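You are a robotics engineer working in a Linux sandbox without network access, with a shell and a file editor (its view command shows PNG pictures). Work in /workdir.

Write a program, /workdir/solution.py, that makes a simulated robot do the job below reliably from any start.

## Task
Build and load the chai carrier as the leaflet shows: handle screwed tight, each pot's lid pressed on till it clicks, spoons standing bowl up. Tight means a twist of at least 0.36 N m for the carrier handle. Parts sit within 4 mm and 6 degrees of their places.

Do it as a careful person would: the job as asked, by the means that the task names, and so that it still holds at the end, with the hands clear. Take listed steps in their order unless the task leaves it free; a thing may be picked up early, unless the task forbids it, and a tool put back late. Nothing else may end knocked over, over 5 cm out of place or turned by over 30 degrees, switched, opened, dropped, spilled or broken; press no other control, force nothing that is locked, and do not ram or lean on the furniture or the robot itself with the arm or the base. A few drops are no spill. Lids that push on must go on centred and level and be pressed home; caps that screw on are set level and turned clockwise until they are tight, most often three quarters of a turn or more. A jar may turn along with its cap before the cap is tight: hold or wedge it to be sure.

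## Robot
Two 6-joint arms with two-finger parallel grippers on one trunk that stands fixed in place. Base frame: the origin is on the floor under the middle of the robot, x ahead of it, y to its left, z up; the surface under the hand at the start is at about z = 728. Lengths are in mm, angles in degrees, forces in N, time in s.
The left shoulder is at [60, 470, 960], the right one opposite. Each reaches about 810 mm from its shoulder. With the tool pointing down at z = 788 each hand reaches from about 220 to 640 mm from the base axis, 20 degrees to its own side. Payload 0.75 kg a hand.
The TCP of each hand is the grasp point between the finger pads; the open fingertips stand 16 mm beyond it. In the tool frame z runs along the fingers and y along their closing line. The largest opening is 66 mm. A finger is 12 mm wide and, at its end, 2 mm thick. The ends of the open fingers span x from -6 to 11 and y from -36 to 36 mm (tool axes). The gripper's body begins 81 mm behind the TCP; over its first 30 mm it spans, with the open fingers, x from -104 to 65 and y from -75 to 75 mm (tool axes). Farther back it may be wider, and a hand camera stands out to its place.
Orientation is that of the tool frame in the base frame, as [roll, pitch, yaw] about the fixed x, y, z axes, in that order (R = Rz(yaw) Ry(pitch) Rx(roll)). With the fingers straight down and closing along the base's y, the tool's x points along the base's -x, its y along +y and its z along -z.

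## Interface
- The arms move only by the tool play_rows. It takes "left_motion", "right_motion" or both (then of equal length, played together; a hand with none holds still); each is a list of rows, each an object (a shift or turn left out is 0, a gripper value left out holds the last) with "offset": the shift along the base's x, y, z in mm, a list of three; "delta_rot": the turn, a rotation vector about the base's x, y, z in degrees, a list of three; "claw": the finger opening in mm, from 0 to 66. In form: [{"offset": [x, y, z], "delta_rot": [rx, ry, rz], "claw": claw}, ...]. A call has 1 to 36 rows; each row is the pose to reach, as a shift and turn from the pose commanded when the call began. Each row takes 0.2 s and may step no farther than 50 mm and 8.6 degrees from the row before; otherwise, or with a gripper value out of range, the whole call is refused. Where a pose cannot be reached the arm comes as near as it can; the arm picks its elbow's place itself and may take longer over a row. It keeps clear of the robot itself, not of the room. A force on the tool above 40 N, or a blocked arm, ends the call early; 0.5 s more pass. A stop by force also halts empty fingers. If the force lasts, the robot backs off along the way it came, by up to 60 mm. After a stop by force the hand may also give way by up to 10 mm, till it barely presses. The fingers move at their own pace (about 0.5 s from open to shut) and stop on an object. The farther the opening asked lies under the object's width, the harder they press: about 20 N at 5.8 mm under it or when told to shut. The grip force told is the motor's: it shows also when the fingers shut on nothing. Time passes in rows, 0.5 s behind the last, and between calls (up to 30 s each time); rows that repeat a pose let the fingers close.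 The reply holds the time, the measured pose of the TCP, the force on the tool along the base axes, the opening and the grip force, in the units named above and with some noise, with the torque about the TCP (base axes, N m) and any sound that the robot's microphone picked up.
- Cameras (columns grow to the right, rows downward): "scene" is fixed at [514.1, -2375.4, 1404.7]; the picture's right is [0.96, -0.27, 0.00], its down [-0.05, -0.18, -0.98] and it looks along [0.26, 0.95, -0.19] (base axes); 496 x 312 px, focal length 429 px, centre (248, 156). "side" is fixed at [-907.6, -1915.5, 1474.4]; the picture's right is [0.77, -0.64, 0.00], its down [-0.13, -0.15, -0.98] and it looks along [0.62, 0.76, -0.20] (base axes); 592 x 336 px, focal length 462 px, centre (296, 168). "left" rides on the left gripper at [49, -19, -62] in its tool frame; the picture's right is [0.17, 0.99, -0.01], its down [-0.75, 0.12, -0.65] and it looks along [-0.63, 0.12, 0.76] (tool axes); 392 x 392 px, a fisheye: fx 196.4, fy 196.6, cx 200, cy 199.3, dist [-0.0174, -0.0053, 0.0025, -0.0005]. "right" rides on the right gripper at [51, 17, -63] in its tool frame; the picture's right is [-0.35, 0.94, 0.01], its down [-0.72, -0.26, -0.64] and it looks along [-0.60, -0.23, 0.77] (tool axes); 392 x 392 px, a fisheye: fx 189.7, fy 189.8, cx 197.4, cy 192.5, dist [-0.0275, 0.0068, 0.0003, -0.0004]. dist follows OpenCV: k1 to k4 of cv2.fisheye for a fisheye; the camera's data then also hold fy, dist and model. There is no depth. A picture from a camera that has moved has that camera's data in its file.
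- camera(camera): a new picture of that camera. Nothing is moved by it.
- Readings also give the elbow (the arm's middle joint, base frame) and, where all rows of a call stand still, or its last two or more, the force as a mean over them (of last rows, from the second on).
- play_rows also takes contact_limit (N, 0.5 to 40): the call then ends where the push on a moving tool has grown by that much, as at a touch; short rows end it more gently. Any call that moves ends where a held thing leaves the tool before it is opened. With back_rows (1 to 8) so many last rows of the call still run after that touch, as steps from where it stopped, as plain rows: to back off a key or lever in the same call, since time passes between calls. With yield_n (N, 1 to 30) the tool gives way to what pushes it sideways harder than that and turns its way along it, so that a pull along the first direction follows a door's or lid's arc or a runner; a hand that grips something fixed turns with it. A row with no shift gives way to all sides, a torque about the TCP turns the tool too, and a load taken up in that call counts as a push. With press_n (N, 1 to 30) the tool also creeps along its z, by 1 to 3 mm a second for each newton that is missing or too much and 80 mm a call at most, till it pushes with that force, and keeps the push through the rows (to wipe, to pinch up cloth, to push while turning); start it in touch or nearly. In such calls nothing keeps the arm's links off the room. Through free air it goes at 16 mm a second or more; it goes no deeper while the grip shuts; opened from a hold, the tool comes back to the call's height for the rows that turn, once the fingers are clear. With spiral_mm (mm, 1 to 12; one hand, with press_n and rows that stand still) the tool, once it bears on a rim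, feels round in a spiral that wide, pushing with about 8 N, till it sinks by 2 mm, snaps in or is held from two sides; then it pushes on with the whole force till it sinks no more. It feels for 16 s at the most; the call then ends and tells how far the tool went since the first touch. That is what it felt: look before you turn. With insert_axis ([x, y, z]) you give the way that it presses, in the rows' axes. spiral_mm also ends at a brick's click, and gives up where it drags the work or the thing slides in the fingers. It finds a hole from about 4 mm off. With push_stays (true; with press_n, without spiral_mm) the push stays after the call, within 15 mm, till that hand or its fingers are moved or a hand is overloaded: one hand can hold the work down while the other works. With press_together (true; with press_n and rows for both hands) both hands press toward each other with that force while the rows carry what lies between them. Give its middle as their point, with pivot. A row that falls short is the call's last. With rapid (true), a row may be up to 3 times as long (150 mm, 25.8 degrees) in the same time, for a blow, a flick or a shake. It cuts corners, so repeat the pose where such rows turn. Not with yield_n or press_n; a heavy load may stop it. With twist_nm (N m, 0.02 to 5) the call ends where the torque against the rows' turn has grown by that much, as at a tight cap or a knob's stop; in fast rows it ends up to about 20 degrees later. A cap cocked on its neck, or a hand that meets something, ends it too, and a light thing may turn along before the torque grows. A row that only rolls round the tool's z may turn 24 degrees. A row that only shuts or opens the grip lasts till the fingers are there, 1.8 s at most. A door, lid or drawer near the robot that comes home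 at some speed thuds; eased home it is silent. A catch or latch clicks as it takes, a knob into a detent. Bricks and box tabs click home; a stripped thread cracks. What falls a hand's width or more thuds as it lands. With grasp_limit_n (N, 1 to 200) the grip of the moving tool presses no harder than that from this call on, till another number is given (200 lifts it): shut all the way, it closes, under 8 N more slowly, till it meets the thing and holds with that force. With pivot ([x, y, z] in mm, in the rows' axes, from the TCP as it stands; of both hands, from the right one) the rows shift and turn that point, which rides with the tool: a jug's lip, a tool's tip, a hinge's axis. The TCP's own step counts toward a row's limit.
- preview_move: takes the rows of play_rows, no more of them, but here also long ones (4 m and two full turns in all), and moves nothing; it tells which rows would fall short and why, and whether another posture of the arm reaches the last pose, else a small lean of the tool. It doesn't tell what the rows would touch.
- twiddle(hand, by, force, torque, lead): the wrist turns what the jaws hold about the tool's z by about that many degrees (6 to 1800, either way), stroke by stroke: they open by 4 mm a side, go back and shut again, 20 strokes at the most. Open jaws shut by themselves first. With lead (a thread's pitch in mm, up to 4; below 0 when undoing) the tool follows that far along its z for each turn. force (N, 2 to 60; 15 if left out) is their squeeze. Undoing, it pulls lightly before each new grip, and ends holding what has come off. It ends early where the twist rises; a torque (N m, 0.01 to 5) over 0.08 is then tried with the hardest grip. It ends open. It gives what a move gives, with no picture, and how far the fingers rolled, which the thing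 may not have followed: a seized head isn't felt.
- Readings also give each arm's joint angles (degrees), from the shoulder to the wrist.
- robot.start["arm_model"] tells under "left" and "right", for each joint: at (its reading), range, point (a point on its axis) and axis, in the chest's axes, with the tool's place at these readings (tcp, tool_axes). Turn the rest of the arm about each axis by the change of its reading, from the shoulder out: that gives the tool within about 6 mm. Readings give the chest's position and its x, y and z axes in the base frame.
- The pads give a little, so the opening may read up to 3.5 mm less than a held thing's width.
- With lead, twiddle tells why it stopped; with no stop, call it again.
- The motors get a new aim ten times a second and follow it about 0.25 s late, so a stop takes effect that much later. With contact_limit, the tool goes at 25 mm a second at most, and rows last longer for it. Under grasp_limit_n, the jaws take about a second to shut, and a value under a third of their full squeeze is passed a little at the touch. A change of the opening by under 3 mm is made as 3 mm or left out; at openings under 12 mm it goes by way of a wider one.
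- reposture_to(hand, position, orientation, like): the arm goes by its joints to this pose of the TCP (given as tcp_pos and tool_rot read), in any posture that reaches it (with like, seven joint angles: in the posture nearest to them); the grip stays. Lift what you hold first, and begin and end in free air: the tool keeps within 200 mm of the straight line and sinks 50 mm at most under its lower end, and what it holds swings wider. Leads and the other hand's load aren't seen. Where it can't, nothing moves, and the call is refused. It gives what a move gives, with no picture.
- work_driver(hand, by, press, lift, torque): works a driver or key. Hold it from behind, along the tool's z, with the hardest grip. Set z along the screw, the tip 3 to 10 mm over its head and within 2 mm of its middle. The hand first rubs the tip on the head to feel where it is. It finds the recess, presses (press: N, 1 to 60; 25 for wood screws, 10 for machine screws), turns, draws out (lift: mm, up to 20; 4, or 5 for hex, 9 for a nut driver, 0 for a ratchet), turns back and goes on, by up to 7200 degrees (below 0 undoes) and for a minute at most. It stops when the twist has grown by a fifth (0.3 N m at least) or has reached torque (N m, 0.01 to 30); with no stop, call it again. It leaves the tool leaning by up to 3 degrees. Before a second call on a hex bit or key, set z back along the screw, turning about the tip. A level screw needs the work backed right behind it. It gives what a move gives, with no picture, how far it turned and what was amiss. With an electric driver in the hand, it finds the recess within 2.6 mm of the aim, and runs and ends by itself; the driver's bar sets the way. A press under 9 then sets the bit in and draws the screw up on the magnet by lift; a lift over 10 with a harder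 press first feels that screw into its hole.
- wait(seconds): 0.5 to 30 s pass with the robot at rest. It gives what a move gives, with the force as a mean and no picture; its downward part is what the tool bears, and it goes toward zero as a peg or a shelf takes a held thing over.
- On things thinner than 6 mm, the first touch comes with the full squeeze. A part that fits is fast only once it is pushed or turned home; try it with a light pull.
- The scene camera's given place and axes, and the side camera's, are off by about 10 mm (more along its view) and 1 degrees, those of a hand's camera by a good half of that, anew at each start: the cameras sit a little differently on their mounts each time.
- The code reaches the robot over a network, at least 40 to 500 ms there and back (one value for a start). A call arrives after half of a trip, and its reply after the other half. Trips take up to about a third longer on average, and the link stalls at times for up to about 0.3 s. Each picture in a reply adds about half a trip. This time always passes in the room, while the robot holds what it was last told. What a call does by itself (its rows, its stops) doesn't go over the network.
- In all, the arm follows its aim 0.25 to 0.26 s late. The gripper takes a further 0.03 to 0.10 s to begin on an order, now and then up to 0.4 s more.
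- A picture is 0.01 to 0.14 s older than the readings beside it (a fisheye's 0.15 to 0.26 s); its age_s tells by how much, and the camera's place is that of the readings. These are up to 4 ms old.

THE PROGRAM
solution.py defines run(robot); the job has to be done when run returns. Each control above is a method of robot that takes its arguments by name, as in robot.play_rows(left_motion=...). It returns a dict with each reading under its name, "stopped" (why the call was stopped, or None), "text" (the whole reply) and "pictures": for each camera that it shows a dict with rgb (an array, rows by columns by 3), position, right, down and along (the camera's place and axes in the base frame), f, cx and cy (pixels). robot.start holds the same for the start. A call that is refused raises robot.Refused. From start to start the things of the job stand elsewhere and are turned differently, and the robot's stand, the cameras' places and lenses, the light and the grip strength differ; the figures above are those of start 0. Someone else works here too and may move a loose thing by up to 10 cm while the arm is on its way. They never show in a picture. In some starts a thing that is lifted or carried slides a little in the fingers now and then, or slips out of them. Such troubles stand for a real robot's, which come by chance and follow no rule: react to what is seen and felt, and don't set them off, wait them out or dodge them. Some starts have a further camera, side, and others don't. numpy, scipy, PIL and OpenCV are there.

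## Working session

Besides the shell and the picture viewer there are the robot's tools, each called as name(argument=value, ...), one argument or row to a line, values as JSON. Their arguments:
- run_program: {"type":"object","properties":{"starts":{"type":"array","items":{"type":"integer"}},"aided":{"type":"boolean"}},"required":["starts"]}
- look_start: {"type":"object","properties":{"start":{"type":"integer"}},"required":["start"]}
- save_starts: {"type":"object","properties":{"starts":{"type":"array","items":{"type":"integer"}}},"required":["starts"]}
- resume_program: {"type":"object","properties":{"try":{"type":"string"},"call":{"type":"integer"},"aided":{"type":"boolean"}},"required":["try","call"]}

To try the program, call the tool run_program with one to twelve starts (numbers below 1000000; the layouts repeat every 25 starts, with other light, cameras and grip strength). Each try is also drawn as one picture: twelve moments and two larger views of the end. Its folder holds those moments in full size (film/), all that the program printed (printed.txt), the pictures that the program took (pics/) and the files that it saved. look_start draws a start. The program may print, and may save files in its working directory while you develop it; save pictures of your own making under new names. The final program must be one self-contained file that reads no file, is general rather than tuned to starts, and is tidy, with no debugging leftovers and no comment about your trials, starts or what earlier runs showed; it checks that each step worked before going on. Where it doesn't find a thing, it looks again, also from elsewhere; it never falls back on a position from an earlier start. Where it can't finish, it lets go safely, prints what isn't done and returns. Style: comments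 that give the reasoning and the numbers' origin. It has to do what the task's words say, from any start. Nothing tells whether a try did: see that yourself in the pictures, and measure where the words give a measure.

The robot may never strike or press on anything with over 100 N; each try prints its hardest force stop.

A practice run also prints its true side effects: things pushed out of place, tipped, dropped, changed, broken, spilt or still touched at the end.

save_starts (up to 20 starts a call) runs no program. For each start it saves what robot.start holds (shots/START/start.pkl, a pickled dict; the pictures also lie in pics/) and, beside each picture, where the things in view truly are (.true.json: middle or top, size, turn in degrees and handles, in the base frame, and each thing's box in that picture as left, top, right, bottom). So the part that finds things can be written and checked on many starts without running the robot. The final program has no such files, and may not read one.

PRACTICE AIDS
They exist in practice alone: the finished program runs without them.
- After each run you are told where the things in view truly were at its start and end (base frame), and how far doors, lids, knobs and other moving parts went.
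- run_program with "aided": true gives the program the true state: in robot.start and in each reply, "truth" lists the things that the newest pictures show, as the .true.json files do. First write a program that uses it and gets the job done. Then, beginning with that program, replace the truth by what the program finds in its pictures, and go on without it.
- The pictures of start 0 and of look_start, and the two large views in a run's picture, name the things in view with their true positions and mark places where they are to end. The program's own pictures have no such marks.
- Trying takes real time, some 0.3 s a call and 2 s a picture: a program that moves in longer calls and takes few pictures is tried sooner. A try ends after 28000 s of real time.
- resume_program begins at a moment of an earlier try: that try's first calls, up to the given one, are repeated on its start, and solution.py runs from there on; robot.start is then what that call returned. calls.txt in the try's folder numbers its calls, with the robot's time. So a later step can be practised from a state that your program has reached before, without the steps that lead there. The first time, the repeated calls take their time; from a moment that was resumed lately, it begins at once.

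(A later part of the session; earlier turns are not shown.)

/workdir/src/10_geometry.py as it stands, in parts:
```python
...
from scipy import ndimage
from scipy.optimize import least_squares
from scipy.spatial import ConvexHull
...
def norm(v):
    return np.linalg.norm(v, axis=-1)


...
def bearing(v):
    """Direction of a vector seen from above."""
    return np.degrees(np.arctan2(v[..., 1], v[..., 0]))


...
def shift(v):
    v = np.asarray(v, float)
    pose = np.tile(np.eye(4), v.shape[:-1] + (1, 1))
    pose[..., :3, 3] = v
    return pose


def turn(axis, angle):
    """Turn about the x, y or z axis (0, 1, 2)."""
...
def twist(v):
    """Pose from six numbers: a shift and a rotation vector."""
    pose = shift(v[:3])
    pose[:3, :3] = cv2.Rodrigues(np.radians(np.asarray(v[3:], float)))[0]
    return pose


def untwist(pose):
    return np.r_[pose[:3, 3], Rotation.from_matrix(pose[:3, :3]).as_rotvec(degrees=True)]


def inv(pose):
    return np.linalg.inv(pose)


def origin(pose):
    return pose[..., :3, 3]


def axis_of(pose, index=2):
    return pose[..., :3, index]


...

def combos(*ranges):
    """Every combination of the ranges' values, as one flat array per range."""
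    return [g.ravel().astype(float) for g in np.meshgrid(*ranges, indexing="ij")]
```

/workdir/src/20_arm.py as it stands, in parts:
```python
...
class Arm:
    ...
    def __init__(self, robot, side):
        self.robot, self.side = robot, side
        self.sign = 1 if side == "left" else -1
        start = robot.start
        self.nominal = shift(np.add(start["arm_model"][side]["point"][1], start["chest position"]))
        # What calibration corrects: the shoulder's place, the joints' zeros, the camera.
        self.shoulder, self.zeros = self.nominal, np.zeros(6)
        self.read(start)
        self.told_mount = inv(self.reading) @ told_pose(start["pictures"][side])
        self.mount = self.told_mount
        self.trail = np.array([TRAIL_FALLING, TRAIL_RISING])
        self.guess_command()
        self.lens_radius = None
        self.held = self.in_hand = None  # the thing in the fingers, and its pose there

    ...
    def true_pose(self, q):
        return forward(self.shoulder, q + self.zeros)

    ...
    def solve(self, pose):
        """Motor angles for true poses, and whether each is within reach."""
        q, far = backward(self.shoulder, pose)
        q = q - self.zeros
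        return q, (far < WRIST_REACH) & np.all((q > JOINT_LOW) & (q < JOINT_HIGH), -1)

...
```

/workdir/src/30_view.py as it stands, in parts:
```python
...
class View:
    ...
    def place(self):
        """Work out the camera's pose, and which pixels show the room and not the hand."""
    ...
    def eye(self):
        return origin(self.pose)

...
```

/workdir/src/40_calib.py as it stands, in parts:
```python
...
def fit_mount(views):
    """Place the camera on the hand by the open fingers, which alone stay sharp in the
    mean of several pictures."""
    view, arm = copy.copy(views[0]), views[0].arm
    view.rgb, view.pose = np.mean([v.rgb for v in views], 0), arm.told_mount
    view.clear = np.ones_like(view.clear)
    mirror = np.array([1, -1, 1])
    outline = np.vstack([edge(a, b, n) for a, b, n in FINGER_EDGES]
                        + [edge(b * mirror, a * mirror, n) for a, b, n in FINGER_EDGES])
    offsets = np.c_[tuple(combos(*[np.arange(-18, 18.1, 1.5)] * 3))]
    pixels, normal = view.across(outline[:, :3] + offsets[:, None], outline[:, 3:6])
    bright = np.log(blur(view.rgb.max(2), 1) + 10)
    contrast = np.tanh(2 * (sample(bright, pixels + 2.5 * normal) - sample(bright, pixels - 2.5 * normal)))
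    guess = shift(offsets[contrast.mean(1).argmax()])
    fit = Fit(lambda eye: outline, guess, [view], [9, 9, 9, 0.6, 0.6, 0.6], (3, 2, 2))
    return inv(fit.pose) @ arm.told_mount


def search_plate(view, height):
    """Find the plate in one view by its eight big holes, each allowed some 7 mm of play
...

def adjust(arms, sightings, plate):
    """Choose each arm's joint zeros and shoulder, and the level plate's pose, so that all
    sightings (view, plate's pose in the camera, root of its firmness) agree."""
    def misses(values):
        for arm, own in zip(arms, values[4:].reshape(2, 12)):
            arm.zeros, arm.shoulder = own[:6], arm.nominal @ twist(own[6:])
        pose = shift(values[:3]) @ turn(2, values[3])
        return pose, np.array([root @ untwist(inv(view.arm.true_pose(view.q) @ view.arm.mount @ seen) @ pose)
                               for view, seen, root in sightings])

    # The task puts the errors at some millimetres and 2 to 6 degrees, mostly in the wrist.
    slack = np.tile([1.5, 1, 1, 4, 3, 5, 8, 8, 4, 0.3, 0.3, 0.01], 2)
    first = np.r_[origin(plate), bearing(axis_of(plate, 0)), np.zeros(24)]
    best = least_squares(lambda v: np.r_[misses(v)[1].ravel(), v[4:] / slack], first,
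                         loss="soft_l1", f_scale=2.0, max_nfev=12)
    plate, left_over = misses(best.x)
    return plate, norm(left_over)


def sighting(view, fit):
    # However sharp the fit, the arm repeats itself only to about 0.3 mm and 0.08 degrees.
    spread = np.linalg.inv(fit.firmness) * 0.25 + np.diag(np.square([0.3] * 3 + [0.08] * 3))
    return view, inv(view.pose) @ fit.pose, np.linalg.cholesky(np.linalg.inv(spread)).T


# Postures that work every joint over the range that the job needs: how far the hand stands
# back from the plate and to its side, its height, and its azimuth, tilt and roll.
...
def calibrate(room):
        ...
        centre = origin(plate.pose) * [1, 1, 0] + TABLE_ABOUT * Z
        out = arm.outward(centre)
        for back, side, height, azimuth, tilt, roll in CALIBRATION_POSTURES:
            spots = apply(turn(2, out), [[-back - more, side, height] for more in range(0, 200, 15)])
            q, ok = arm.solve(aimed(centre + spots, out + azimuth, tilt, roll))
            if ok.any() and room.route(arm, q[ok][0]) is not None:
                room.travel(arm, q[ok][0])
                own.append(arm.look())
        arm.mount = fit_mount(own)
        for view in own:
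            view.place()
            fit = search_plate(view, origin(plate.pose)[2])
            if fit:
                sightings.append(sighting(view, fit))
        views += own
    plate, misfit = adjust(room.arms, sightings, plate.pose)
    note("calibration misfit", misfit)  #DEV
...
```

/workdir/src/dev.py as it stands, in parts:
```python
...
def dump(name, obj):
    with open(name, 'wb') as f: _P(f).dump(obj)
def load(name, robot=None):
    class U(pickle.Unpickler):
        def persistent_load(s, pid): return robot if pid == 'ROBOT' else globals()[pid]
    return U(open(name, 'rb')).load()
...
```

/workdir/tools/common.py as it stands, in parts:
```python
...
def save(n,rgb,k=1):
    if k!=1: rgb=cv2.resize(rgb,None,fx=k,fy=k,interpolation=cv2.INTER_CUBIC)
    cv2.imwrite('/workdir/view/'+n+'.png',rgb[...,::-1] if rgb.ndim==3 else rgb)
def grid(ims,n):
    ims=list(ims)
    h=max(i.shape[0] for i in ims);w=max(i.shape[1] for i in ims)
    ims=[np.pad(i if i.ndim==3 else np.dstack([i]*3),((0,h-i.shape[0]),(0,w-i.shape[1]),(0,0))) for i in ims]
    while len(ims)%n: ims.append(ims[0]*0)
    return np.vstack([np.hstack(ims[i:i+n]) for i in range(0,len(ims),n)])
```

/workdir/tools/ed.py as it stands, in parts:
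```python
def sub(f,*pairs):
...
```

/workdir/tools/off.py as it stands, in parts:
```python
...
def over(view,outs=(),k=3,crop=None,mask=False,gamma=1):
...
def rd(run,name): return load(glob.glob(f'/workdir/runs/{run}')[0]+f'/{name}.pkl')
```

```bash
cd /workdir && cat src/50_room.py src/dev.py exp/e1.py tools/common.py tools/off.py tools/ed.py
```

```text
# --------------------------------------------------------------------------------------
# What stands where, and ways through it.
# --------------------------------------------------------------------------------------
def box(xs, ys, zs):
    return np.c_[tuple(combos(xs, ys, zs))]


# The rest of the hand in tool axes, as convex pieces.
HAND_BODY = [box((-104, 65), (-75, 75), (-81, -115)), box((-40, 40), (-40, 40), (-115, -220)),
             box((35, 68), (-35, 35), (-55, -81))]


def spheres(points, radius):
    return np.c_[points, np.full(len(points), radius)]


def rod(a, b, radius, spacing=8.0):
    return spheres(np.linspace(a, b, int(norm(np.subtract(b, a)) / spacing) + 2), radius)


class Room:
    """The table and everything on it, as spheres that the hands keep away from."""

    def __init__(self, robot):
        self.arms = [Arm(robot, "left"), Arm(robot, "right")]
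        self.table = TABLE_ABOUT
        # Till the table has been surveyed, nothing goes lower than the tallest part stands.
        self.floor = TABLE_ABOUT + 170
        self.things, self.fixtures = [], []

    def other(self, arm):
        return self.arms[arm is self.arms[0]]

    def obstacles(self, arm, ignore=()):
        other = self.other(arm)
        wrist = apply(other.pose, -HAND * Z)
        parts = [spheres(apply(other.pose, np.vstack(self.pieces(other, other.width))), 15),
                 rod(origin(other.pose), wrist, 35, 25), rod(wrist, other.reply[other.side + "_elbow"], 45, 40)]
        parts += [t.spheres() for t in self.things if t not in ignore and t is not arm.held]
        return np.vstack(parts + self.fixtures)

    def pieces(self, arm, opening):
        load = [apply(arm.in_hand, piece) for piece in arm.held.pieces] if arm.held else []
        return finger_pieces(opening) + HAND_BODY + load

    def clearance(self, poses, pieces, obstacles, floor=None):
        """Least gap between the convex pieces, at each of the tool poses, and the
        obstacles or the floor. Gaps over 60 mm are not told apart."""
        gap = np.full(len(poses), 60.0)
        for piece in pieces:
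            if floor is not None:
                gap = np.minimum(gap, apply(poses, piece)[..., 2].min(1) - floor)
            faces = np.unique(ConvexHull(piece).equations.round(4), axis=0)
            middle = piece.mean(0)
            apart = cdist(apply(poses, middle[None])[:, 0], obstacles[:, :3]) - obstacles[:, 3]
            i, j = np.nonzero(apart - norm(piece - middle).max() < gap[:, None])
            local = np.einsum("nij,ni->nj", poses[i, :3, :3], obstacles[j, :3] - origin(poses)[i])
            np.minimum.at(gap, i, (local @ faces[:, :3].T + faces[:, 3]).max(1) - obstacles[j, 3])
        return gap

    def home(self, arm):
        """Out to the arm's own side, high over the table and out of the other's way."""
        return arm.solve(aimed(origin(arm.nominal) + [300, -60 * arm.sign, 50], -12 * arm.sign, 10))[0]

    def raised(self, arm, q, rise):
        """The way straight up from a posture, drawn in toward the shoulder where it must be."""
        pose = arm.true_pose(q)
        for back in (0, 0.3, 0.6, 1.0):
            path = arm.straight(shift(rise * (Z - back * heading(arm.outward(origin(pose))))) @ pose, q)
            if path is not None:
                return path
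        return []

    def route(self, arm, goal, ignore=()):
        """Motor angles that lead to a posture without touching anything, or None."""
        pieces, obstacles = self.pieces(arm, arm.width), self.obstacles(arm, ignore)
        ends = arm.true_pose(np.array([arm.q, goal]))
        end_gaps = self.clearance(ends, pieces, obstacles, self.floor)
        for via in ([], [self.home(arm)]):
            for up, down in ((0, 0), (60, 0), (0, 60), (60, 60), (130, 0), (0, 130), (130, 60),
                             (60, 130), (130, 130), (200, 130), (130, 200), (200, 200)):
                first = [arm.q] + (self.raised(arm, arm.q, up) if up else [])
                last = ([goal] + (self.raised(arm, goal, down) if down else []))[::-1]
                path = first
                for q in via + last[:1]:
                    count = int(np.max(np.abs(q - path[-1]) / [3.5, 3.5, 4.5, 7, 6, 7])) + 1
                    path = path + list(np.linspace(path[-1], q, count + 1)[1:])
                path = np.array(path + last[1:])
                poses = arm.true_pose(np.vstack([path, (path[1:] + path[:-1]) / 2]))
                # 22 mm allows for sag and cut corners; near the ends, what they leave will do.
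                away = cdist(origin(poses), origin(ends))
                need = np.minimum(22, (end_gaps - 3 + 0.2 * np.maximum(away - 40, 0)).min(1))
                if np.all(self.clearance(poses, pieces, obstacles, self.floor) >= need):
                    return path[1:]
        return None

    def travel(self, arm, goal, ignore=()):
        path = self.route(arm, goal, ignore)
        if path is None:
            raise Trouble(f"no free way for the {arm.side} arm")
        stopped = arm.follow(path)
        if stopped:
            raise Trouble(f"the {arm.side} arm was stopped on its way: {stopped}")


# ---------------- development only ----------------
import pickle, time, traceback, sys, io
np.set_printoptions(precision=1, suppress=True, linewidth=220)
DEV = {'views': [], 'calls': 0, 'log': [], 'truth': {}, 'clock': 0, 'rec': []}
def _fmt(a): return round(float(a), 2) if isinstance(a, (float, np.floating)) else a
def note(*a): print(f"[{DEV['calls']}/{len(DEV['views'])}]", *map(_fmt, a))
def record(tag, *a): DEV['rec'].append((tag, DEV['calls'], len(DEV['views']), a))
class Spy:
    def __init__(s, robot): s._r = robot; s.start = robot.start; s.Refused = robot.Refused
    def __getattr__(s, name):
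        f = getattr(s._r, name)
        def call(**kw):
            r = f(**kw); DEV['calls'] += 1
            if 'truth' in r: DEV['truth'] = r['truth']
            DEV['clock'] = r.get('clock', DEV['clock'])
            DEV['log'].append((DEV['calls'], name, kw, {k: v for k, v in r.items() if k not in ('pictures',)}))
            extra = {k: v for k, v in r.items() if not k.startswith(('left_', 'right_', 'chest', 'left joints', 'right joints')) and k not in ('text', 'truth', 'pictures', 'clock', 'taken') and v}
            if extra: note('   robot says', extra)
            return r
        return call
_look = Arm.look
def _devlook(self):
    v = _look(self); v.index = len(DEV['views']); v.truth = DEV['truth']; v.call = DEV['calls']; DEV['views'].append(v); return v
Arm.look = _devlook
class _P(pickle.Pickler):
    def persistent_id(s, o):
        if isinstance(o, Spy): return 'ROBOT'
        if isinstance(o, type) and globals().get(o.__name__) is o and o.__module__ == Arm.__module__: return o.__name__
def dump(name, obj):
    with open(name, 'wb') as f: _P(f).dump(obj)
def load(name, robot=None):
    class U(pickle.Unpickler):
        def persistent_load(s, pid): return robot if pid == 'ROBOT' else globals()[pid]
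    return U(open(name, 'rb')).load()
def checkpoint(tag, obj):
    dump(f'ck_{tag}.pkl', (DEV['calls'], obj)); note('CHECKPOINT', tag, 'call', DEV['calls'], 'clock', DEV['clock'])
def restore(path, robot):
    DEV['calls'], obj = load(path, robot); return obj
def true(name): return [t for t in DEV['truth'] if name in t['name']]
def tsay(name): return [(t['centre'], t['yaw'], t['tilt']) for t in true(name)]
def run(robot):
    t0 = time.time(); DEV['truth'] = robot.start.get('truth', {})
    try: experiment(Spy(robot))
    except Exception: print(traceback.format_exc())
    finally:
        dump('views.pkl', DEV['views']); dump('log.pkl', DEV['log']); dump('rec.pkl', DEV['rec'])
        print('real', round(time.time() - t0), 'cpu', round(time.process_time())); print(' ' * 3000)
def experiment(robot):
    room=Room(robot);L,R=room.arms
    plate,views=calibrate(room)
    note(origin(plate),bearing(axis_of(plate,0)),tsay('plate'))
    for a in room.arms: note(a.zeros,untwist(inv(a.nominal)@a.shoulder),a.trail)
    room.travel(R,room.home(R))
    checkpoint('cal',(room,plate))
    off=origin(plate)-true('plate')[0]['centre']-[0,0,1.5]
    room.floor=room.table+95
    def go(a,p,daz,tilt,roll=0):
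        q,ok=a.solve(aimed(p,a.outward(p)+daz,tilt,roll))
        if not ok: note('unreachable',p,q);return False
        room.travel(a,q);note('at',origin(a.pose)-p,a.q-q);return True
    # the left gripper as seen by the right camera
    go(R,np.array([330,-190,1080.]),25,40)
    for roll in(-180,-135,-90,-45,0,45,90):
        go(L,np.array([350,40,1000.]),-34,0,roll);R.look();record('L',L.pose)
    room.travel(R,room.home(R))
    rng=np.random.default_rng(0)
    p=np.array([540,40,900.]);go(L,p,0,35);T=aimed(p,L.outward(p),35)
    for i in range(14):
        T=shift(rng.normal(0,2,3) if i<8 else [0,0,-4])@T;out=[]
        for k in range(4 if i<8 else 1):L.move(T,step=8);out.append(origin(L.pose)-origin(T))
        note('fine',*out)
    b=np.array(true('base')[0]['centre'])+off
    for d,t in(([-40,60,90],30),([-90,60,80],45),([-30,150,90],25)):
        if go(L,b+d,0,t):L.look()
    room.travel(L,room.home(L))
    room.floor=room.table+140
    for d,t in(([-40,-60,100],35),([-90,-60,80],45)):
        if go(R,b+d,0,t):R.look()
    room.floor=room.table+30
    for p,daz,t in(([600,-245,800],-20,20),([510,-250,810],-25,0),([540,-190,800],-80,10),([440,-270,810],-100,0),([430,-270,900],-25,0),([300,-340,920],-25,0),([250,-275,900],-45,0),([240,-275,840],-45,0),([235,-275,900],-45,0)):
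        if go(R,np.array(p,float),daz,t):R.look()
    room.floor=room.table+140
    room.travel(R,room.home(R))
    room.floor=room.table+95
    for p,daz,t in(([270,290,850],0,10),([350,310,850],0,20),([510,270,850],0,20)):
        if go(L,np.array(p,float),daz,t):L.look()
    for p,daz,t in(([560,10,900],10,50),([540,-60,900],10,60)):
        if go(L,np.array(p,float),daz,t,-30):L.look()
    room.travel(L,room.home(L))
    for p,daz,t in(([570,-140,900],-10,40),([570,-140,960],-10,50)):
        if go(R,np.array(p,float),daz,t,10):R.look()
import json,glob,pickle,numpy as np,cv2
def truth(s):
    T={}
    for f in glob.glob(f'/workdir/shots/{s}/pics/*.true.json'):
        for t in json.load(open(f))['things']:
            T[(t['name'],tuple(t['centre']))]=t
    return list(T.values())
def start(s): return pickle.load(open(f'/workdir/shots/{s}/start.pkl','rb'))
def save(n,rgb,k=1):
    if k!=1: rgb=cv2.resize(rgb,None,fx=k,fy=k,interpolation=cv2.INTER_CUBIC)
    cv2.imwrite('/workdir/view/'+n+'.png',rgb[...,::-1] if rgb.ndim==3 else rgb)
def grid(ims,n):
    ims=list(ims)
    h=max(i.shape[0] for i in ims);w=max(i.shape[1] for i in ims)
    ims=[np.pad(i if i.ndim==3 else np.dstack([i]*3),((0,h-i.shape[0]),(0,w-i.shape[1]),(0,0))) for i in ims]
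    while len(ims)%n: ims.append(ims[0]*0)
    return np.vstack([np.hstack(ims[i:i+n]) for i in range(0,len(ims),n)])
import glob,sys,types,time
from common import *
np.set_printoptions(precision=2,suppress=True,linewidth=220)
for f in sorted(glob.glob('/workdir/src/[0-9]*.py')): exec(compile(open(f).read(),f,'exec'))
class FakeRobot:
    def __init__(s,d): s.start=d
def over(view,outs=(),k=3,crop=None,mask=False,gamma=1):
    im=np.uint8((np.asarray(view.rgb)/255.)**gamma*255)
    if mask is not False:
        m=view.clear if mask is True else mask
        im=im.copy();im[(cv2.dilate(m,np.ones((3,3)))-m)>0]=(0,0,255)
    im=cv2.resize(im,None,fx=k,fy=k,interpolation=cv2.INTER_CUBIC)
    for o,col in zip(outs,[(0,255,0),(255,0,255),(0,255,255),(255,255,0)]*20):
        for u in view.project(np.asarray(o)[:,:3]): cv2.circle(im,tuple(np.int32(((u+.5)*k-.5)*8)),8,col,-1,cv2.LINE_AA,3)
    if crop is not None:
        c=np.int32(view.project(np.asarray(crop[0],float))*k);h=int(crop[1]*k);im=np.pad(im,((h,h),(h,h),(0,0)));c=np.clip(c,0,392*k).astype(int);im=im[c[1]:c[1]+2*h,c[0]:c[0]+2*h]
    return im[::-1,::-1]
exec(compile(open('/workdir/src/dev.py').read(),'/workdir/src/dev.py','exec'))
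np.set_printoptions(precision=2,suppress=True,linewidth=220)
def rd(run,name): return load(glob.glob(f'/workdir/runs/{run}')[0]+f'/{name}.pkl')
def sub(f,*pairs):
    f='/workdir/'+(f if '/' in f else 'src/'+f);s=open(f).read()
    for a,b in zip(pairs[::2],pairs[1::2]):
        if isinstance(a,tuple):
            assert s.count(a[0])==1,(f,a[0],s.count(a[0]));i=s.index(a[0]);j=s.index(a[1],i+1) if a[1] else len(s);s=s[:i]+b+s[j:]
        else:
            assert s.count(a)==1,(f,a,s.count(a));s=s.replace(a,b)
    open(f,'w').write(s)
```

```bash
cd /workdir/tools && cat > t1.py <<'E'
from off import *
V=rd('007_start0','views')
arms=[V[0].arm,[v.arm for v in V if v.arm is not V[0].arm][0]]
for a in arms: a.zeros=np.zeros(6);a.shoulder=a.nominal;print(a.side,untwist(inv(a.told_mount)@a.mount))
S=[]
for v in V[:20]:
    v.place();t=time.time();f=search_plate(v,747.)
    if f: S.append(sighting(v,f));print(v.index,v.arm.side,v.q,untwist(f.pose),round(f.share,2),f.count,round(time.time()-t,2))
    else: print(v.index,'none')
dump('/tmp/S.pkl',(arms,S))
E
python3 t1.py; cat ../runs/007_start0/printed.txt | head -30
```

```text
left [-0.21  2.69 -9.31  0.01  0.04 -0.08]
right [-1.88 -1.22 -5.56  0.1   0.1  -0.15]
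0 left [-52.69   6.44  91.49   0.93  67.08 -33.16] [328.   -14.23 756.15  -3.45  -0.81 -86.8 ] 0.99 384 0.32
1 left [-54.11  35.78  56.48  -0.71  82.88 -93.52] [328.92 -13.22 752.54  -4.    -1.12 -87.07] 0.97 339 0.31
2 left [ -77.05   10.25  109.72   46.21   39.96 -137.87] [327.62  -1.69 743.95  -2.99   0.4  -86.3 ] 0.96 363 0.31
3 left [-60.75   5.55 112.42   1.03  19.85  -0.74] [335.28  -5.77 752.95  -2.95  -0.37 -85.71] 0.91 261 0.31
4 left [-85.44  25.85  82.99  37.04  66.04 -78.77] [322.81   0.   737.72  -3.55   1.27 -86.79] 0.99 384 0.3
5 left [-60.52  32.07  70.39  -0.54  55.49   0.38] [330.28  -8.43 750.05  -3.4   -0.24 -86.58] 0.98 250 0.34
6 left [-35.64  26.22  83.08 -37.26  65.59  79.37] [342.81 -10.82 759.6   -2.55  -1.68 -85.86] 0.94 340 0.31
7 left [-44.29   9.57 110.13 -46.56  39.92 138.21] [345.37  -6.65 757.24  -2.17  -1.32 -84.97] 0.93 341 0.31
8 left [-67.17  36.05  55.91   0.85  83.23  93.39] [327.27  -9.36 746.27  -3.4   -0.39 -87.08] 0.98 362 0.31
9 left [-60.64   2.68  88.28  -0.07  73.66  40.07] [324.08 -12.81 753.72  -2.92  -0.06 -87.02] 1.0 384 0.31
10 right [52.56  6.27 91.53 -0.83 67.07 32.88] [341.25  -8.95 742.7   -2.24   0.16 -92.04] 0.92 384 0.3
11 right [ 64.93  32.81  62.05  -0.66  80.38 -93.33] [340.74 -11.94 746.11  -0.83  -0.89 -92.32] 0.94 345 0.31
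12 right [  41.45    8.53  112.58   46.47   39.53 -138.58] [331.79   0.06 744.35  -2.76   2.59 -90.41] 0.91 352 0.31
13 right [ 58.37   3.73 115.34  -0.66  19.22   0.92] [333.41  -3.37 741.68  -2.67   2.14 -91.08] 0.91 293 0.31
14 right [ 32.47  23.73  86.43  37.71  65.55 -80.67] [332.95  -3.07 745.16  -3.7    0.74 -90.59] 0.9 348 0.32
15 right [58.17 29.48 74.96  0.76 53.69 -0.83] [333.47  -4.21 745.69  -2.27   0.21 -92.  ] 0.94 266 0.32
16 right [ 83.83  24.08  86.77 -37.62  65.17  80.46] [343.72  -9.1  747.56   1.21   0.87 -92.23] 0.9 384 0.31
17 right [ 75.12   7.84 112.6  -47.45  39.83 139.49] [345.06  -1.89 746.48   0.32   1.64 -91.85] 0.97 364 0.3
18 right [51.46 32.75 61.59  0.66 80.68 93.47] [339.66  -2.94 745.97  -1.94   0.04 -92.16] 0.97 327 0.3
19 right [58.23  0.49 90.96  0.   73.31 39.86] [339.89 -15.34 742.15  -2.6    0.14 -92.16] 0.9 384 0.3
[46/20] calibration misfit [20.9 20.6 24.8 16.5 22.2 16.3 29.1 25.   6.  13.2  7.7  8.5  8.5  8.7 13.1  9.9  4.7  9.8 11.6 12.2]
[46/20] [346.4  -5.6 741. ] -90.0 [([339.0, 1.0, 746.0], 92.0, 0)]
[46/20] [-0.9  1.4 -1.   3.2  0.2  2.1] [ 0.6 -0.5 -0.2  0.3  0.1  0.3] [[ 0.2  1.7  0.4  0.2  0.3  0. ]
 [-0.3  0.5 -0.1 -0.3  0.1 -0.1]]
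[46/20] [-0.7  0.   0.4  0.6 -1.5 -2.8] [-0.  -0.4 -0.1 -0.5 -0.4  0.1] [[ 0.2  1.9  1.   0.   0.1  0.1]
 [-0.2  0.3  0.1 -0.4 -0.4  0.1]]
[47/20] CHECKPOINT cal call 47 clock 111.0
[48/20] at [-0.3 -1.1  2.3] [-0.1 -0.3 -0.2 -0.3  0.3  0.2]
[50/20] at [-1.5  0.3  0.6] [-0.1 -0.6  1.  -0.2 -0.7  0.3]
[52/21] at [1.9 0.5 0.3] [ 0.1  0.5 -0.9  0.2  0.6 -0.4]
[54/22] at [-0.1 -0.5 -3.8] [-0.1  0.4 -0.1  0.1  0.  -0. ]
[56/23] at [ 0.2 -0.8 -5.3] [-0.   0.4  0.3 -0.1 -0.4  0. ]
[58/24] at [ 0.4 -0.2 -3.2] [ 0.   0.5 -0.2 -0.   0.1 -0.1]
[60/25] at [-0.4  1.2 -0.6] [-0.1 -0.1  0.3  0.2  0.1  0.1]
[62/26] at [ 0.4  0.2 -1. ] [ 0.1  0.   0.1 -0.  -0.1  0.2]
[65/27] at [ 0.2 -0.1  1.5] [-0.  -0.  -0.3  0.1  0.4 -0.3]
[69/27] fine [-0.   0.1  0.1] [ 0.6  0.7 -0.4] [-0.1  0.  -0.7] [-0.2  0.2 -0.7]
[73/27] fine [-0.4  0.6 -0.7] [-0.4  0.6 -0.7] [-0.3  0.2 -0.5] [-0.7 -0.1 -0.2]
[77/27] fine [-0.3 -0.7  0.7] [ 0.1 -0.7  0.4] [-0.4  0.4 -1.6] [ 1.2 -0.8  1.8]
[81/27] fine [-0.3 -2.  -0.9] [-0.4 -0.3 -1.6] [ 0.2  0.4 -0.2] [ 0.1  0.4 -0.2]
[85/27] fine [ 0.4 -0.3 -0. ] [-0.5  0.3 -0.9] [ 0.2  0.2 -1. ] [ 0.2 -0.   0.1]
[89/27] fine [0.8 0.5 0.3] [ 0.2 -0.2  0.1] [ 0.2 -0.2  0.1] [ 0.2 -0.2  0.1]
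[93/27] fine [-0.6  0.7 -1.1] [-0.2  1.1 -1.5] [ 0.8  0.  -1. ] [-0.6  0.2 -1. ]
[97/27] fine [-0.3 -0.2  0.1] [-0.2  0.1 -1.7] [-0.2  0.1 -1.9] [-0.3  0.3 -0.9]
[98/27] fine [ 0.  -0.2 -0.7]
[99/27] fine [ 0.1 -0.5  0.3]
[100/27] fine [-0.   0.2 -0.1]
[101/27] fine [-0.4  0.2 -1. ]
[102/27] fine [-0.4  0.3 -0.8]
[103/27] fine [-0.3 -0.1 -0.2]
```

```bash
cd /workdir/tools && cat > e.py <<'E'
from ed import sub
sub('10_geometry.py','def combos(*ranges):','''def slopes_of(function, values, step=0.01):
    """A function's value and its derivatives, the latter along a new last axis."""
    nudged = [function(values + step * row) for row in np.eye(len(values))]
    here = function(values)
    return here, np.stack([(n - here) / step for n in nudged], -1)


def combos(*ranges):''')
sub('40_calib.py',('    def misses(values):','def sighting('),'''    def misses(values):
        for arm, own in zip(arms, values[4:].reshape(2, 12)):
            arm.zeros, arm.shoulder = own[:6], arm.nominal @ twist(own[6:])
        pose = shift(values[:3]) @ turn(2, values[3])
        return np.array([root @ untwist(inv(view.arm.true_pose(view.q) @ view.arm.mount @ seen) @ pose)
                         for view, seen, root in sightings])

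    # The task puts the errors at some millimetres and 2 to 6 degrees, mostly in the wrist.
    prior = np.r_[np.zeros(4), np.tile([1.5, 1, 1, 4, 3, 5, 8, 8, 4, 0.3, 0.3, 0.01], 2)**-2]
    values = np.r_[origin(plate), bearing(axis_of(plate, 0)), np.zeros(24)]
    for scale in (200, 50, 20, 10, 6, 6, 6):
        miss, slope = slopes_of(misses, values)
        trust = 1 / (1 + (norm(miss) / scale)**2)
        values -= np.linalg.solve(np.einsum("n,nij,nik->jk", trust, slope, slope) + np.diag(prior),
                                  np.einsum("n,nij,ni->j", trust, slope, miss) + prior * values)
    return shift(values[:3]) @ turn(2, values[3]), norm(misses(values))


''')
E
python3 e.py; cat > t2.py <<'E'
from off import *
arms,S=load('/tmp/S.pkl')
t=time.time();p,m=adjust(arms,S,S[10][0].pose@S[10][1]);print(untwist(p),m,time.time()-t)
for a in arms: print(a.zeros,untwist(inv(a.nominal)@a.shoulder))
E
python3 t2.py
```

```text
[335.65   5.43 745.99   0.     0.   -87.46] [5.36 7.04 4.99 1.54 2.51 1.63 3.49 4.32 5.48 6.58 5.68 8.55 9.72 2.42 4.04 3.99 4.29 8.47 7.47 8.63] 0.4497842788696289
[-0.68  0.33  0.37  2.79  0.85 -0.42] [ 0.17  1.22  0.04 -0.05 -0.28 -0.  ]
[ 0.78  0.9  -0.13  0.48 -1.51 -4.11] [-0.17 -1.22 -0.04  0.76 -0.24  0.  ]
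```

```bash
cd /workdir/tools && cat > t2.py <<'E'
from off import *
arms,S=load('/tmp/S.pkl')
p,m=adjust(arms,S,S[10][0].pose@S[10][1])
for v,seen,root in S: print(untwist(inv(p)@v.arm.true_pose(v.q)@v.arm.mount@seen), np.sqrt(np.diag(np.linalg.inv(root.T@root))))
m0=[a.mount for a in arms]
def misses(values):
    for arm, own,m in zip(arms, values[4:].reshape(2, 18),m0):
        arm.zeros, arm.shoulder = own[:6], arm.nominal @ twist(own[6:12]); arm.mount=twist(own[12:])@m
    pose = shift(values[:3]) @ turn(2, values[3])
    return np.array([root @ untwist(inv(view.arm.true_pose(view.q) @ view.arm.mount @ seen) @ pose) for view, seen, root in S])
prior = np.r_[np.zeros(4), np.tile([1.5, 1, 1, 4, 3, 5, 8, 8, 4, 0.3, 0.3, 0.01,2,2,2,.5,.5,.01], 2)**-2.]
values = np.r_[origin(p), bearing(axis_of(p, 0)), np.zeros(36)]
for scale in (200, 50, 20, 10, 6, 6, 6):
    miss, slope = slopes_of(misses, values)
    trust = 1 / (1 + (norm(miss) / scale)**2)
    values -= np.linalg.solve(np.einsum("n,nij,nik->jk", trust, slope, slope) + np.diag(prior), np.einsum("n,nij,ni->j", trust, slope, miss) + prior * values)
print(values[:4],values[4:].reshape(2,3,6),norm(misses(values)))
p=shift(values[:3]) @ turn(2, values[3])
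for v,seen,root in S: print(untwist(inv(p)@v.arm.true_pose(v.q)@v.arm.mount@seen))
E
python3 t2.py; cat an5.py
```

```text
[ 0.04 -1.67  0.37 -0.15  0.03  0.  ] [0.33 0.32 0.44 0.27 0.16 0.1 ]
[ 1.53 -0.86  0.05 -0.17 -0.49 -0.03] [0.32 0.31 0.37 0.28 0.15 0.09]
[ 1.15  0.14  0.32  0.37 -0.17 -0.1 ] [0.33 0.33 0.35 0.16 0.14 0.11]
[-0.1  -0.13  0.24 -0.14  0.21  0.08] [0.38 0.35 0.48 0.2  0.15 0.12]
[-0.36 -0.27 -0.24 -0.13 -0.24 -0.13] [0.33 0.35 0.35 0.13 0.13 0.12]
[-0.18 -0.07  0.19 -0.19  0.19 -0.03] [0.32 0.33 0.44 0.23 0.16 0.11]
[-0.92 -0.09  0.61 -0.11  0.13 -0.15] [0.36 0.31 0.39 0.18 0.12 0.09]
[0.17 1.05 0.25 0.09 0.13 0.2 ] [0.33 0.31 0.36 0.18 0.12 0.09]
[-0.11  1.57 -0.    0.36 -0.06  0.  ] [0.32 0.31 0.35 0.27 0.14 0.09]
[-1.92 -0.23  1.02  0.12  0.65  0.12] [0.35 0.33 0.54 0.31 0.18 0.1 ]
[ 1.31 -0.62 -0.18 -0.3  -0.41  0.08] [0.33 0.32 0.46 0.27 0.17 0.1 ]
[-0.3   2.25  0.39  0.53  0.35 -0.04] [0.33 0.32 0.37 0.29 0.15 0.09]
[-1.44  2.01  0.78 -0.22  0.54 -0.22] [0.34 0.31 0.37 0.2  0.12 0.09]
[ 0.1  -0.02  0.53 -0.42 -0.23 -0.07] [0.36 0.35 0.47 0.2  0.15 0.12]
[-0.45  0.87 -0.75  0.02 -0.13 -0.08] [0.38 0.31 0.4  0.2  0.12 0.09]
[ 0.19 -0.89  0.57  0.08 -0.48 -0.14] [0.33 0.32 0.42 0.24 0.15 0.1 ]
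[ 1.17 -0.36  0.58  0.08  0.28  0.07] [0.34 0.36 0.36 0.14 0.13 0.12]
[-2.24 -1.23  0.38 -0.17  0.17  0.22] [0.34 0.34 0.37 0.16 0.14 0.11]
[-1.67 -1.33  0.55 -0.53  0.21  0.1 ] [0.33 0.32 0.39 0.34 0.18 0.09]
[ 2.56 -1.17  0.77 -0.5  -0.53 -0.01] [0.34 0.35 0.55 0.27 0.21 0.12]
[337.42   5.02 745.99 -87.08] [[[-0.41 -0.13  0.53  2.82  0.8  -0.5 ]
  [ 0.06 -0.99  0.42  0.33  0.01 -0.  ]
  [-0.19 -0.31 -0.5  -0.16 -0.3  -0.  ]]

 [[ 0.44  0.01  0.17  0.57 -1.51 -4.81]
  [-0.06  0.99 -0.42  0.07  0.14  0.  ]
  [-0.41 -0.49 -1.05 -0.42 -0.44 -0.  ]]] [1.46 1.6  2.04 1.37 1.93 1.31 2.27 1.32 2.46 3.16 1.78 1.09 1.76 1.56 1.16 1.59 2.38 2.13 1.2  2.51]
[-0.23 -0.09  0.03  0.12  0.16  0.03]
[ 0.31 -0.06 -0.29 -0.1  -0.08 -0.03]
[-0.11  0.1   0.05  0.29  0.06  0.04]
[ 0.23 -0.    0.25 -0.04  0.06  0.12]
[-0.32 -0.04 -0.   -0.06 -0.22 -0.14]
[ 0.36  0.15 -0.02 -0.04  0.06 -0.02]
[-0.58  0.06  0.59 -0.08  0.04 -0.06]
[-0.11 -0.11 -0.12 -0.14  0.03  0.06]
[ 0.29  0.14 -0.48 -0.01 -0.23 -0.05]
[-0.55 -0.35  1.29  0.1   0.4   0.06]
[ 0.27 -0.31  0.09 -0.01 -0.15  0.07]
[-0.09 -0.12 -0.21 -0.18 -0.04 -0.02]
[ 0.1   0.17 -0.16 -0.24  0.1  -0.07]
[ 0.08  0.26  0.23 -0.22 -0.11 -0.01]
[-0.35 -0.03 -0.26  0.04  0.05 -0.03]
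[-0.25 -0.23  0.36  0.03 -0.18 -0.05]
[ 0.25 -0.08  0.21 -0.01  0.28  0.19]
[-0.25  0.07 -0.24  0.29 -0.13 -0.1 ]
[-0.09  0.31 -0.1   0.04  0.05  0.02]
[ 0.53 -0.47  1.19 -0.23 -0.22 -0.03]
from an2 import *
import sys
out=pickle.load(open('/workdir/view/cal2.pkl','rb'))
def chain(side,q):
    R0=Rz(q[0]);R1=R0@Ry(q[1]);e=SH[side]+R1@UP;R2=R1@Ry(q[2]);w=e+R2[:,2]*FORE;R3=R2@Rz(q[3]);R=R3@Ry(q[4])@Rz(q[5])
    return np.array([SH[side],SH[side],e,w,w,w]),np.array([R0[:,2],R0[:,1],R0[:,1],R2[:,2],R3[:,1],R[:,2]]),w+R[:,2]*HAND,R
def grav(side,q):
    P,A,p,R=chain(side,q)
    m=[(1,.8,(P[1]+P[2])/2+.15*(P[2]-P[1])),(2,.75,(P[2]+P[3])/2),(5,.8,p-R[:,2]*110-R[:,0]*10)]
    return np.array([sum(mm*9.81e-3*np.cross(x-P[j],[0,0,-1])@A[j] for k,mm,x in m if k>=j) for j in range(6)])
for key,C in out.items():
    side=key[1]
    for c in C:c.tp=np.array(c.r[side+'_tcp_pos']);c.tR=rpy(c.r[side+'_tool_rot'])
    hp=np.mean([c.tR.T@(c.p-c.tp) for c in C],0);hR=Rot.from_matrix([c.tR.T@c.R for c in C]).mean().as_matrix()
    for c in C:
        c.hp,c.hR=hp,hR;R=c.R@hR.T;c.q=ik(side,c.p-R@hp,R);c.g=grav(side,c.q);c.lag=c.q-ik(side,*c.cmd)-[0,1.05,.5,0,0,0];c.L=np.linalg.cholesky(c.H).T
TERMS=dict(off=6,he=6,base=3,brot=2,flex=6,sgn=6,dir=6,off2=6,flex2=6,sgn2=6,len=3)
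def model(c,side,P):
    dq=P['off']+P['flex']*c.g+P['sgn']*np.tanh(c.g/.1)+P['dir']*np.tanh(c.lag/.1)
    p,R=fk(side,c.q+dq)
    p=fk(side,c.q+dq+P['off2']+P['flex2']*c.g+P['sgn2']*np.tanh(c.g/.1))[0]
    B=rv([*P['brot'],0]);p=SH[side]+B@(p-SH[side])+P['base'];R=B@R
    return p+R@(c.hp+P['he'][:3]),R@rv(P['he'][3:])@c.hR
def fit(key,terms,show=False):
    C=out[key]
    def un(x):
        P={k:np.zeros(n) for k,n in TERMS.items()};i=0
        for t in terms:P[t]=x[i:i+TERMS[t]];i+=TERMS[t]
        return P
    def err(x):
        P=un(x);E=[]
        for c in C:
            p,R=model(c,key[1],P);E.append(np.r_[logr(R@c.R.T),p-c.p]-c.x)
        return np.array(E)
    pr=np.concatenate([{'he':[.1]*3+[1]*3,'base':[.03]*3}.get(t,[.2]*TERMS[t]) for t in terms])*.5
    s=least_squares(lambda x:np.r_[np.concatenate([c.L@e for c,e in zip(C,err(x))]),x*pr],pr*0,max_nfev=6)
    E=err(s.x);print(key,terms,'cost %.0f'%s.cost,E.std(0))
    if show:print('    ',{t:un(s.x)[t] for t in terms})
    return E
if __name__=='__main__':
  for key in list(out)[4:]:
    for t in (['off','he','base'],['off','he','base','off2'],['off','he','base','flex'],['off','he','base','flex','sgn'],['off','he','base','flex','sgn','dir'],['off','he','base','flex','sgn','brot'],['off','he','base','flex','sgn','off2','flex2','sgn2']):
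        fit(key,t,True)
```

```bash
cd /workdir/tools && cat > e.py <<'E'
from ed import sub
sub('40_calib.py',('def adjust(','def sighting('),'''def adjust(arms, sightings, plate):
    """Choose each arm's joint zeros, shoulder and camera mount, and the level plate's pose,
    so that all sightings (view, plate's pose in the camera, root of its firmness) agree."""
    mounts = [arm.mount for arm in arms]

    def misses(values):
        for arm, mount, own in zip(arms, mounts, values[4:].reshape(2, 3, 6)):
            arm.zeros, arm.shoulder, arm.mount = own[0], arm.nominal @ twist(own[1]), twist(own[2]) @ mount
        pose = shift(values[:3]) @ turn(2, values[3])
        return np.array([root @ untwist(inv(view.arm.true_pose(view.q) @ view.arm.mount @ seen) @ pose)
                         for view, seen, root in sightings])

    # The task puts the errors at some millimetres and 2 to 6 degrees, mostly in the wrist.
    slack = np.array([1.5, 1, 1, 4, 3, 5, 8, 8, 4, 0.1, 0.1, 0.01])
    prior = block_diag(np.zeros((4, 4)), *[part for arm in arms
                                           for part in (np.diag(slack**-2), arm.mount_firmness)])
    values = np.r_[origin(plate), bearing(axis_of(plate, 0)), np.zeros(36)]
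    for scale in (200, 50, 15, 6, 5, 5):
        miss, slope = slopes_of(misses, values)
        trust = 1 / (1 + (norm(miss) / scale)**2)
        values = values - np.linalg.solve(np.einsum("n,nij,nik->jk", trust, slope, slope) + prior,
                                          np.einsum("n,nij,ni->j", trust, slope, miss) + prior @ values)
    return shift(values[:3]) @ turn(2, values[3]), norm(misses(values))


''','''    return inv(fit.pose) @ arm.told_mount
''','''    arm.mount, arm.mount_firmness = inv(fit.pose) @ arm.told_mount, fit.firmness / 4
''','arm.mount = fit_mount(own)','fit_mount(own)')
sub('10_geometry.py','from scipy.optimize','from scipy.linalg import block_diag\nfrom scipy.optimize')
sub('20_arm.py','self.mount = self.told_mount','self.mount, self.mount_firmness = self.told_mount, None')
E
python3 e.py; cat > t1.py <<'E'
from off import *
V=rd('007_start0','views')
arms=[V[0].arm,[v.arm for v in V if v.arm is not V[0].arm][0]]
for a in arms: a.zeros=np.zeros(6);a.shoulder=a.nominal;fit_mount([v for v in V[:20] if v.arm is a]);print(a.side,untwist(inv(a.told_mount)@a.mount),np.sqrt(np.diag(inv(a.mount_firmness))))
m0=[a.mount for a in arms]
S=[]
for v in V[:20]:
    v.place();t=time.time();f=search_plate(v,747.)
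    if f: S.append(sighting(v,f))
p,m=adjust(arms,S,S[10][0].pose@S[10][1]);print(untwist(p),m)
for a,m in zip(arms,m0): print(a.zeros,untwist(inv(a.nominal)@a.shoulder),untwist(a.mount@inv(m)))
for v in V: v.place()
dump('/workdir/view/V7.pkl',(V,p))
E
python3 t1.py
```

```text
left [-0.21  2.69 -9.31  0.01  0.04 -0.08] [0.41 0.28 0.91 0.66 0.9  0.53]
right [-1.88 -1.22 -5.56  0.1   0.1  -0.15] [0.43 0.31 0.88 0.7  0.92 0.64]
[337.37   4.88 745.43   0.     0.   -87.11] [1.21 2.16 2.11 1.44 2.17 1.15 2.5  1.56 2.76 2.99 1.87 1.11 1.97 1.36 1.67 1.65 2.52 2.47 1.18 2.51]
[-0.42  0.09  0.51  2.83  0.76 -0.3 ] [ 0.06 -0.77  0.21  0.16 -0.03 -0.  ] [-0.07 -0.19 -0.33 -0.15 -0.31 -0.18]
[ 0.46 -0.07  0.25  0.58 -1.56 -4.28] [-0.06  0.77 -0.21  0.01  0.11  0.  ] [-0.   -0.31 -0.34 -0.39 -0.5  -0.49]
```

```bash
cd /workdir/tools && cat > t3.py <<'E'
from off import *
V,p=load('/workdir/view/V7.pkl')
rec=rd('007_start0','rec')
save('a',grid([over(v,k=1,gamma=.6) for v in V[20:28]],4))
save('b',grid([over(v,k=1,gamma=.8) for v in V[28:40]],4))
save('c',grid([over(v,k=1,gamma=.8) for v in V[40:]],3))
print(len(V))
E
python3 t3.py
```

```text
46
```

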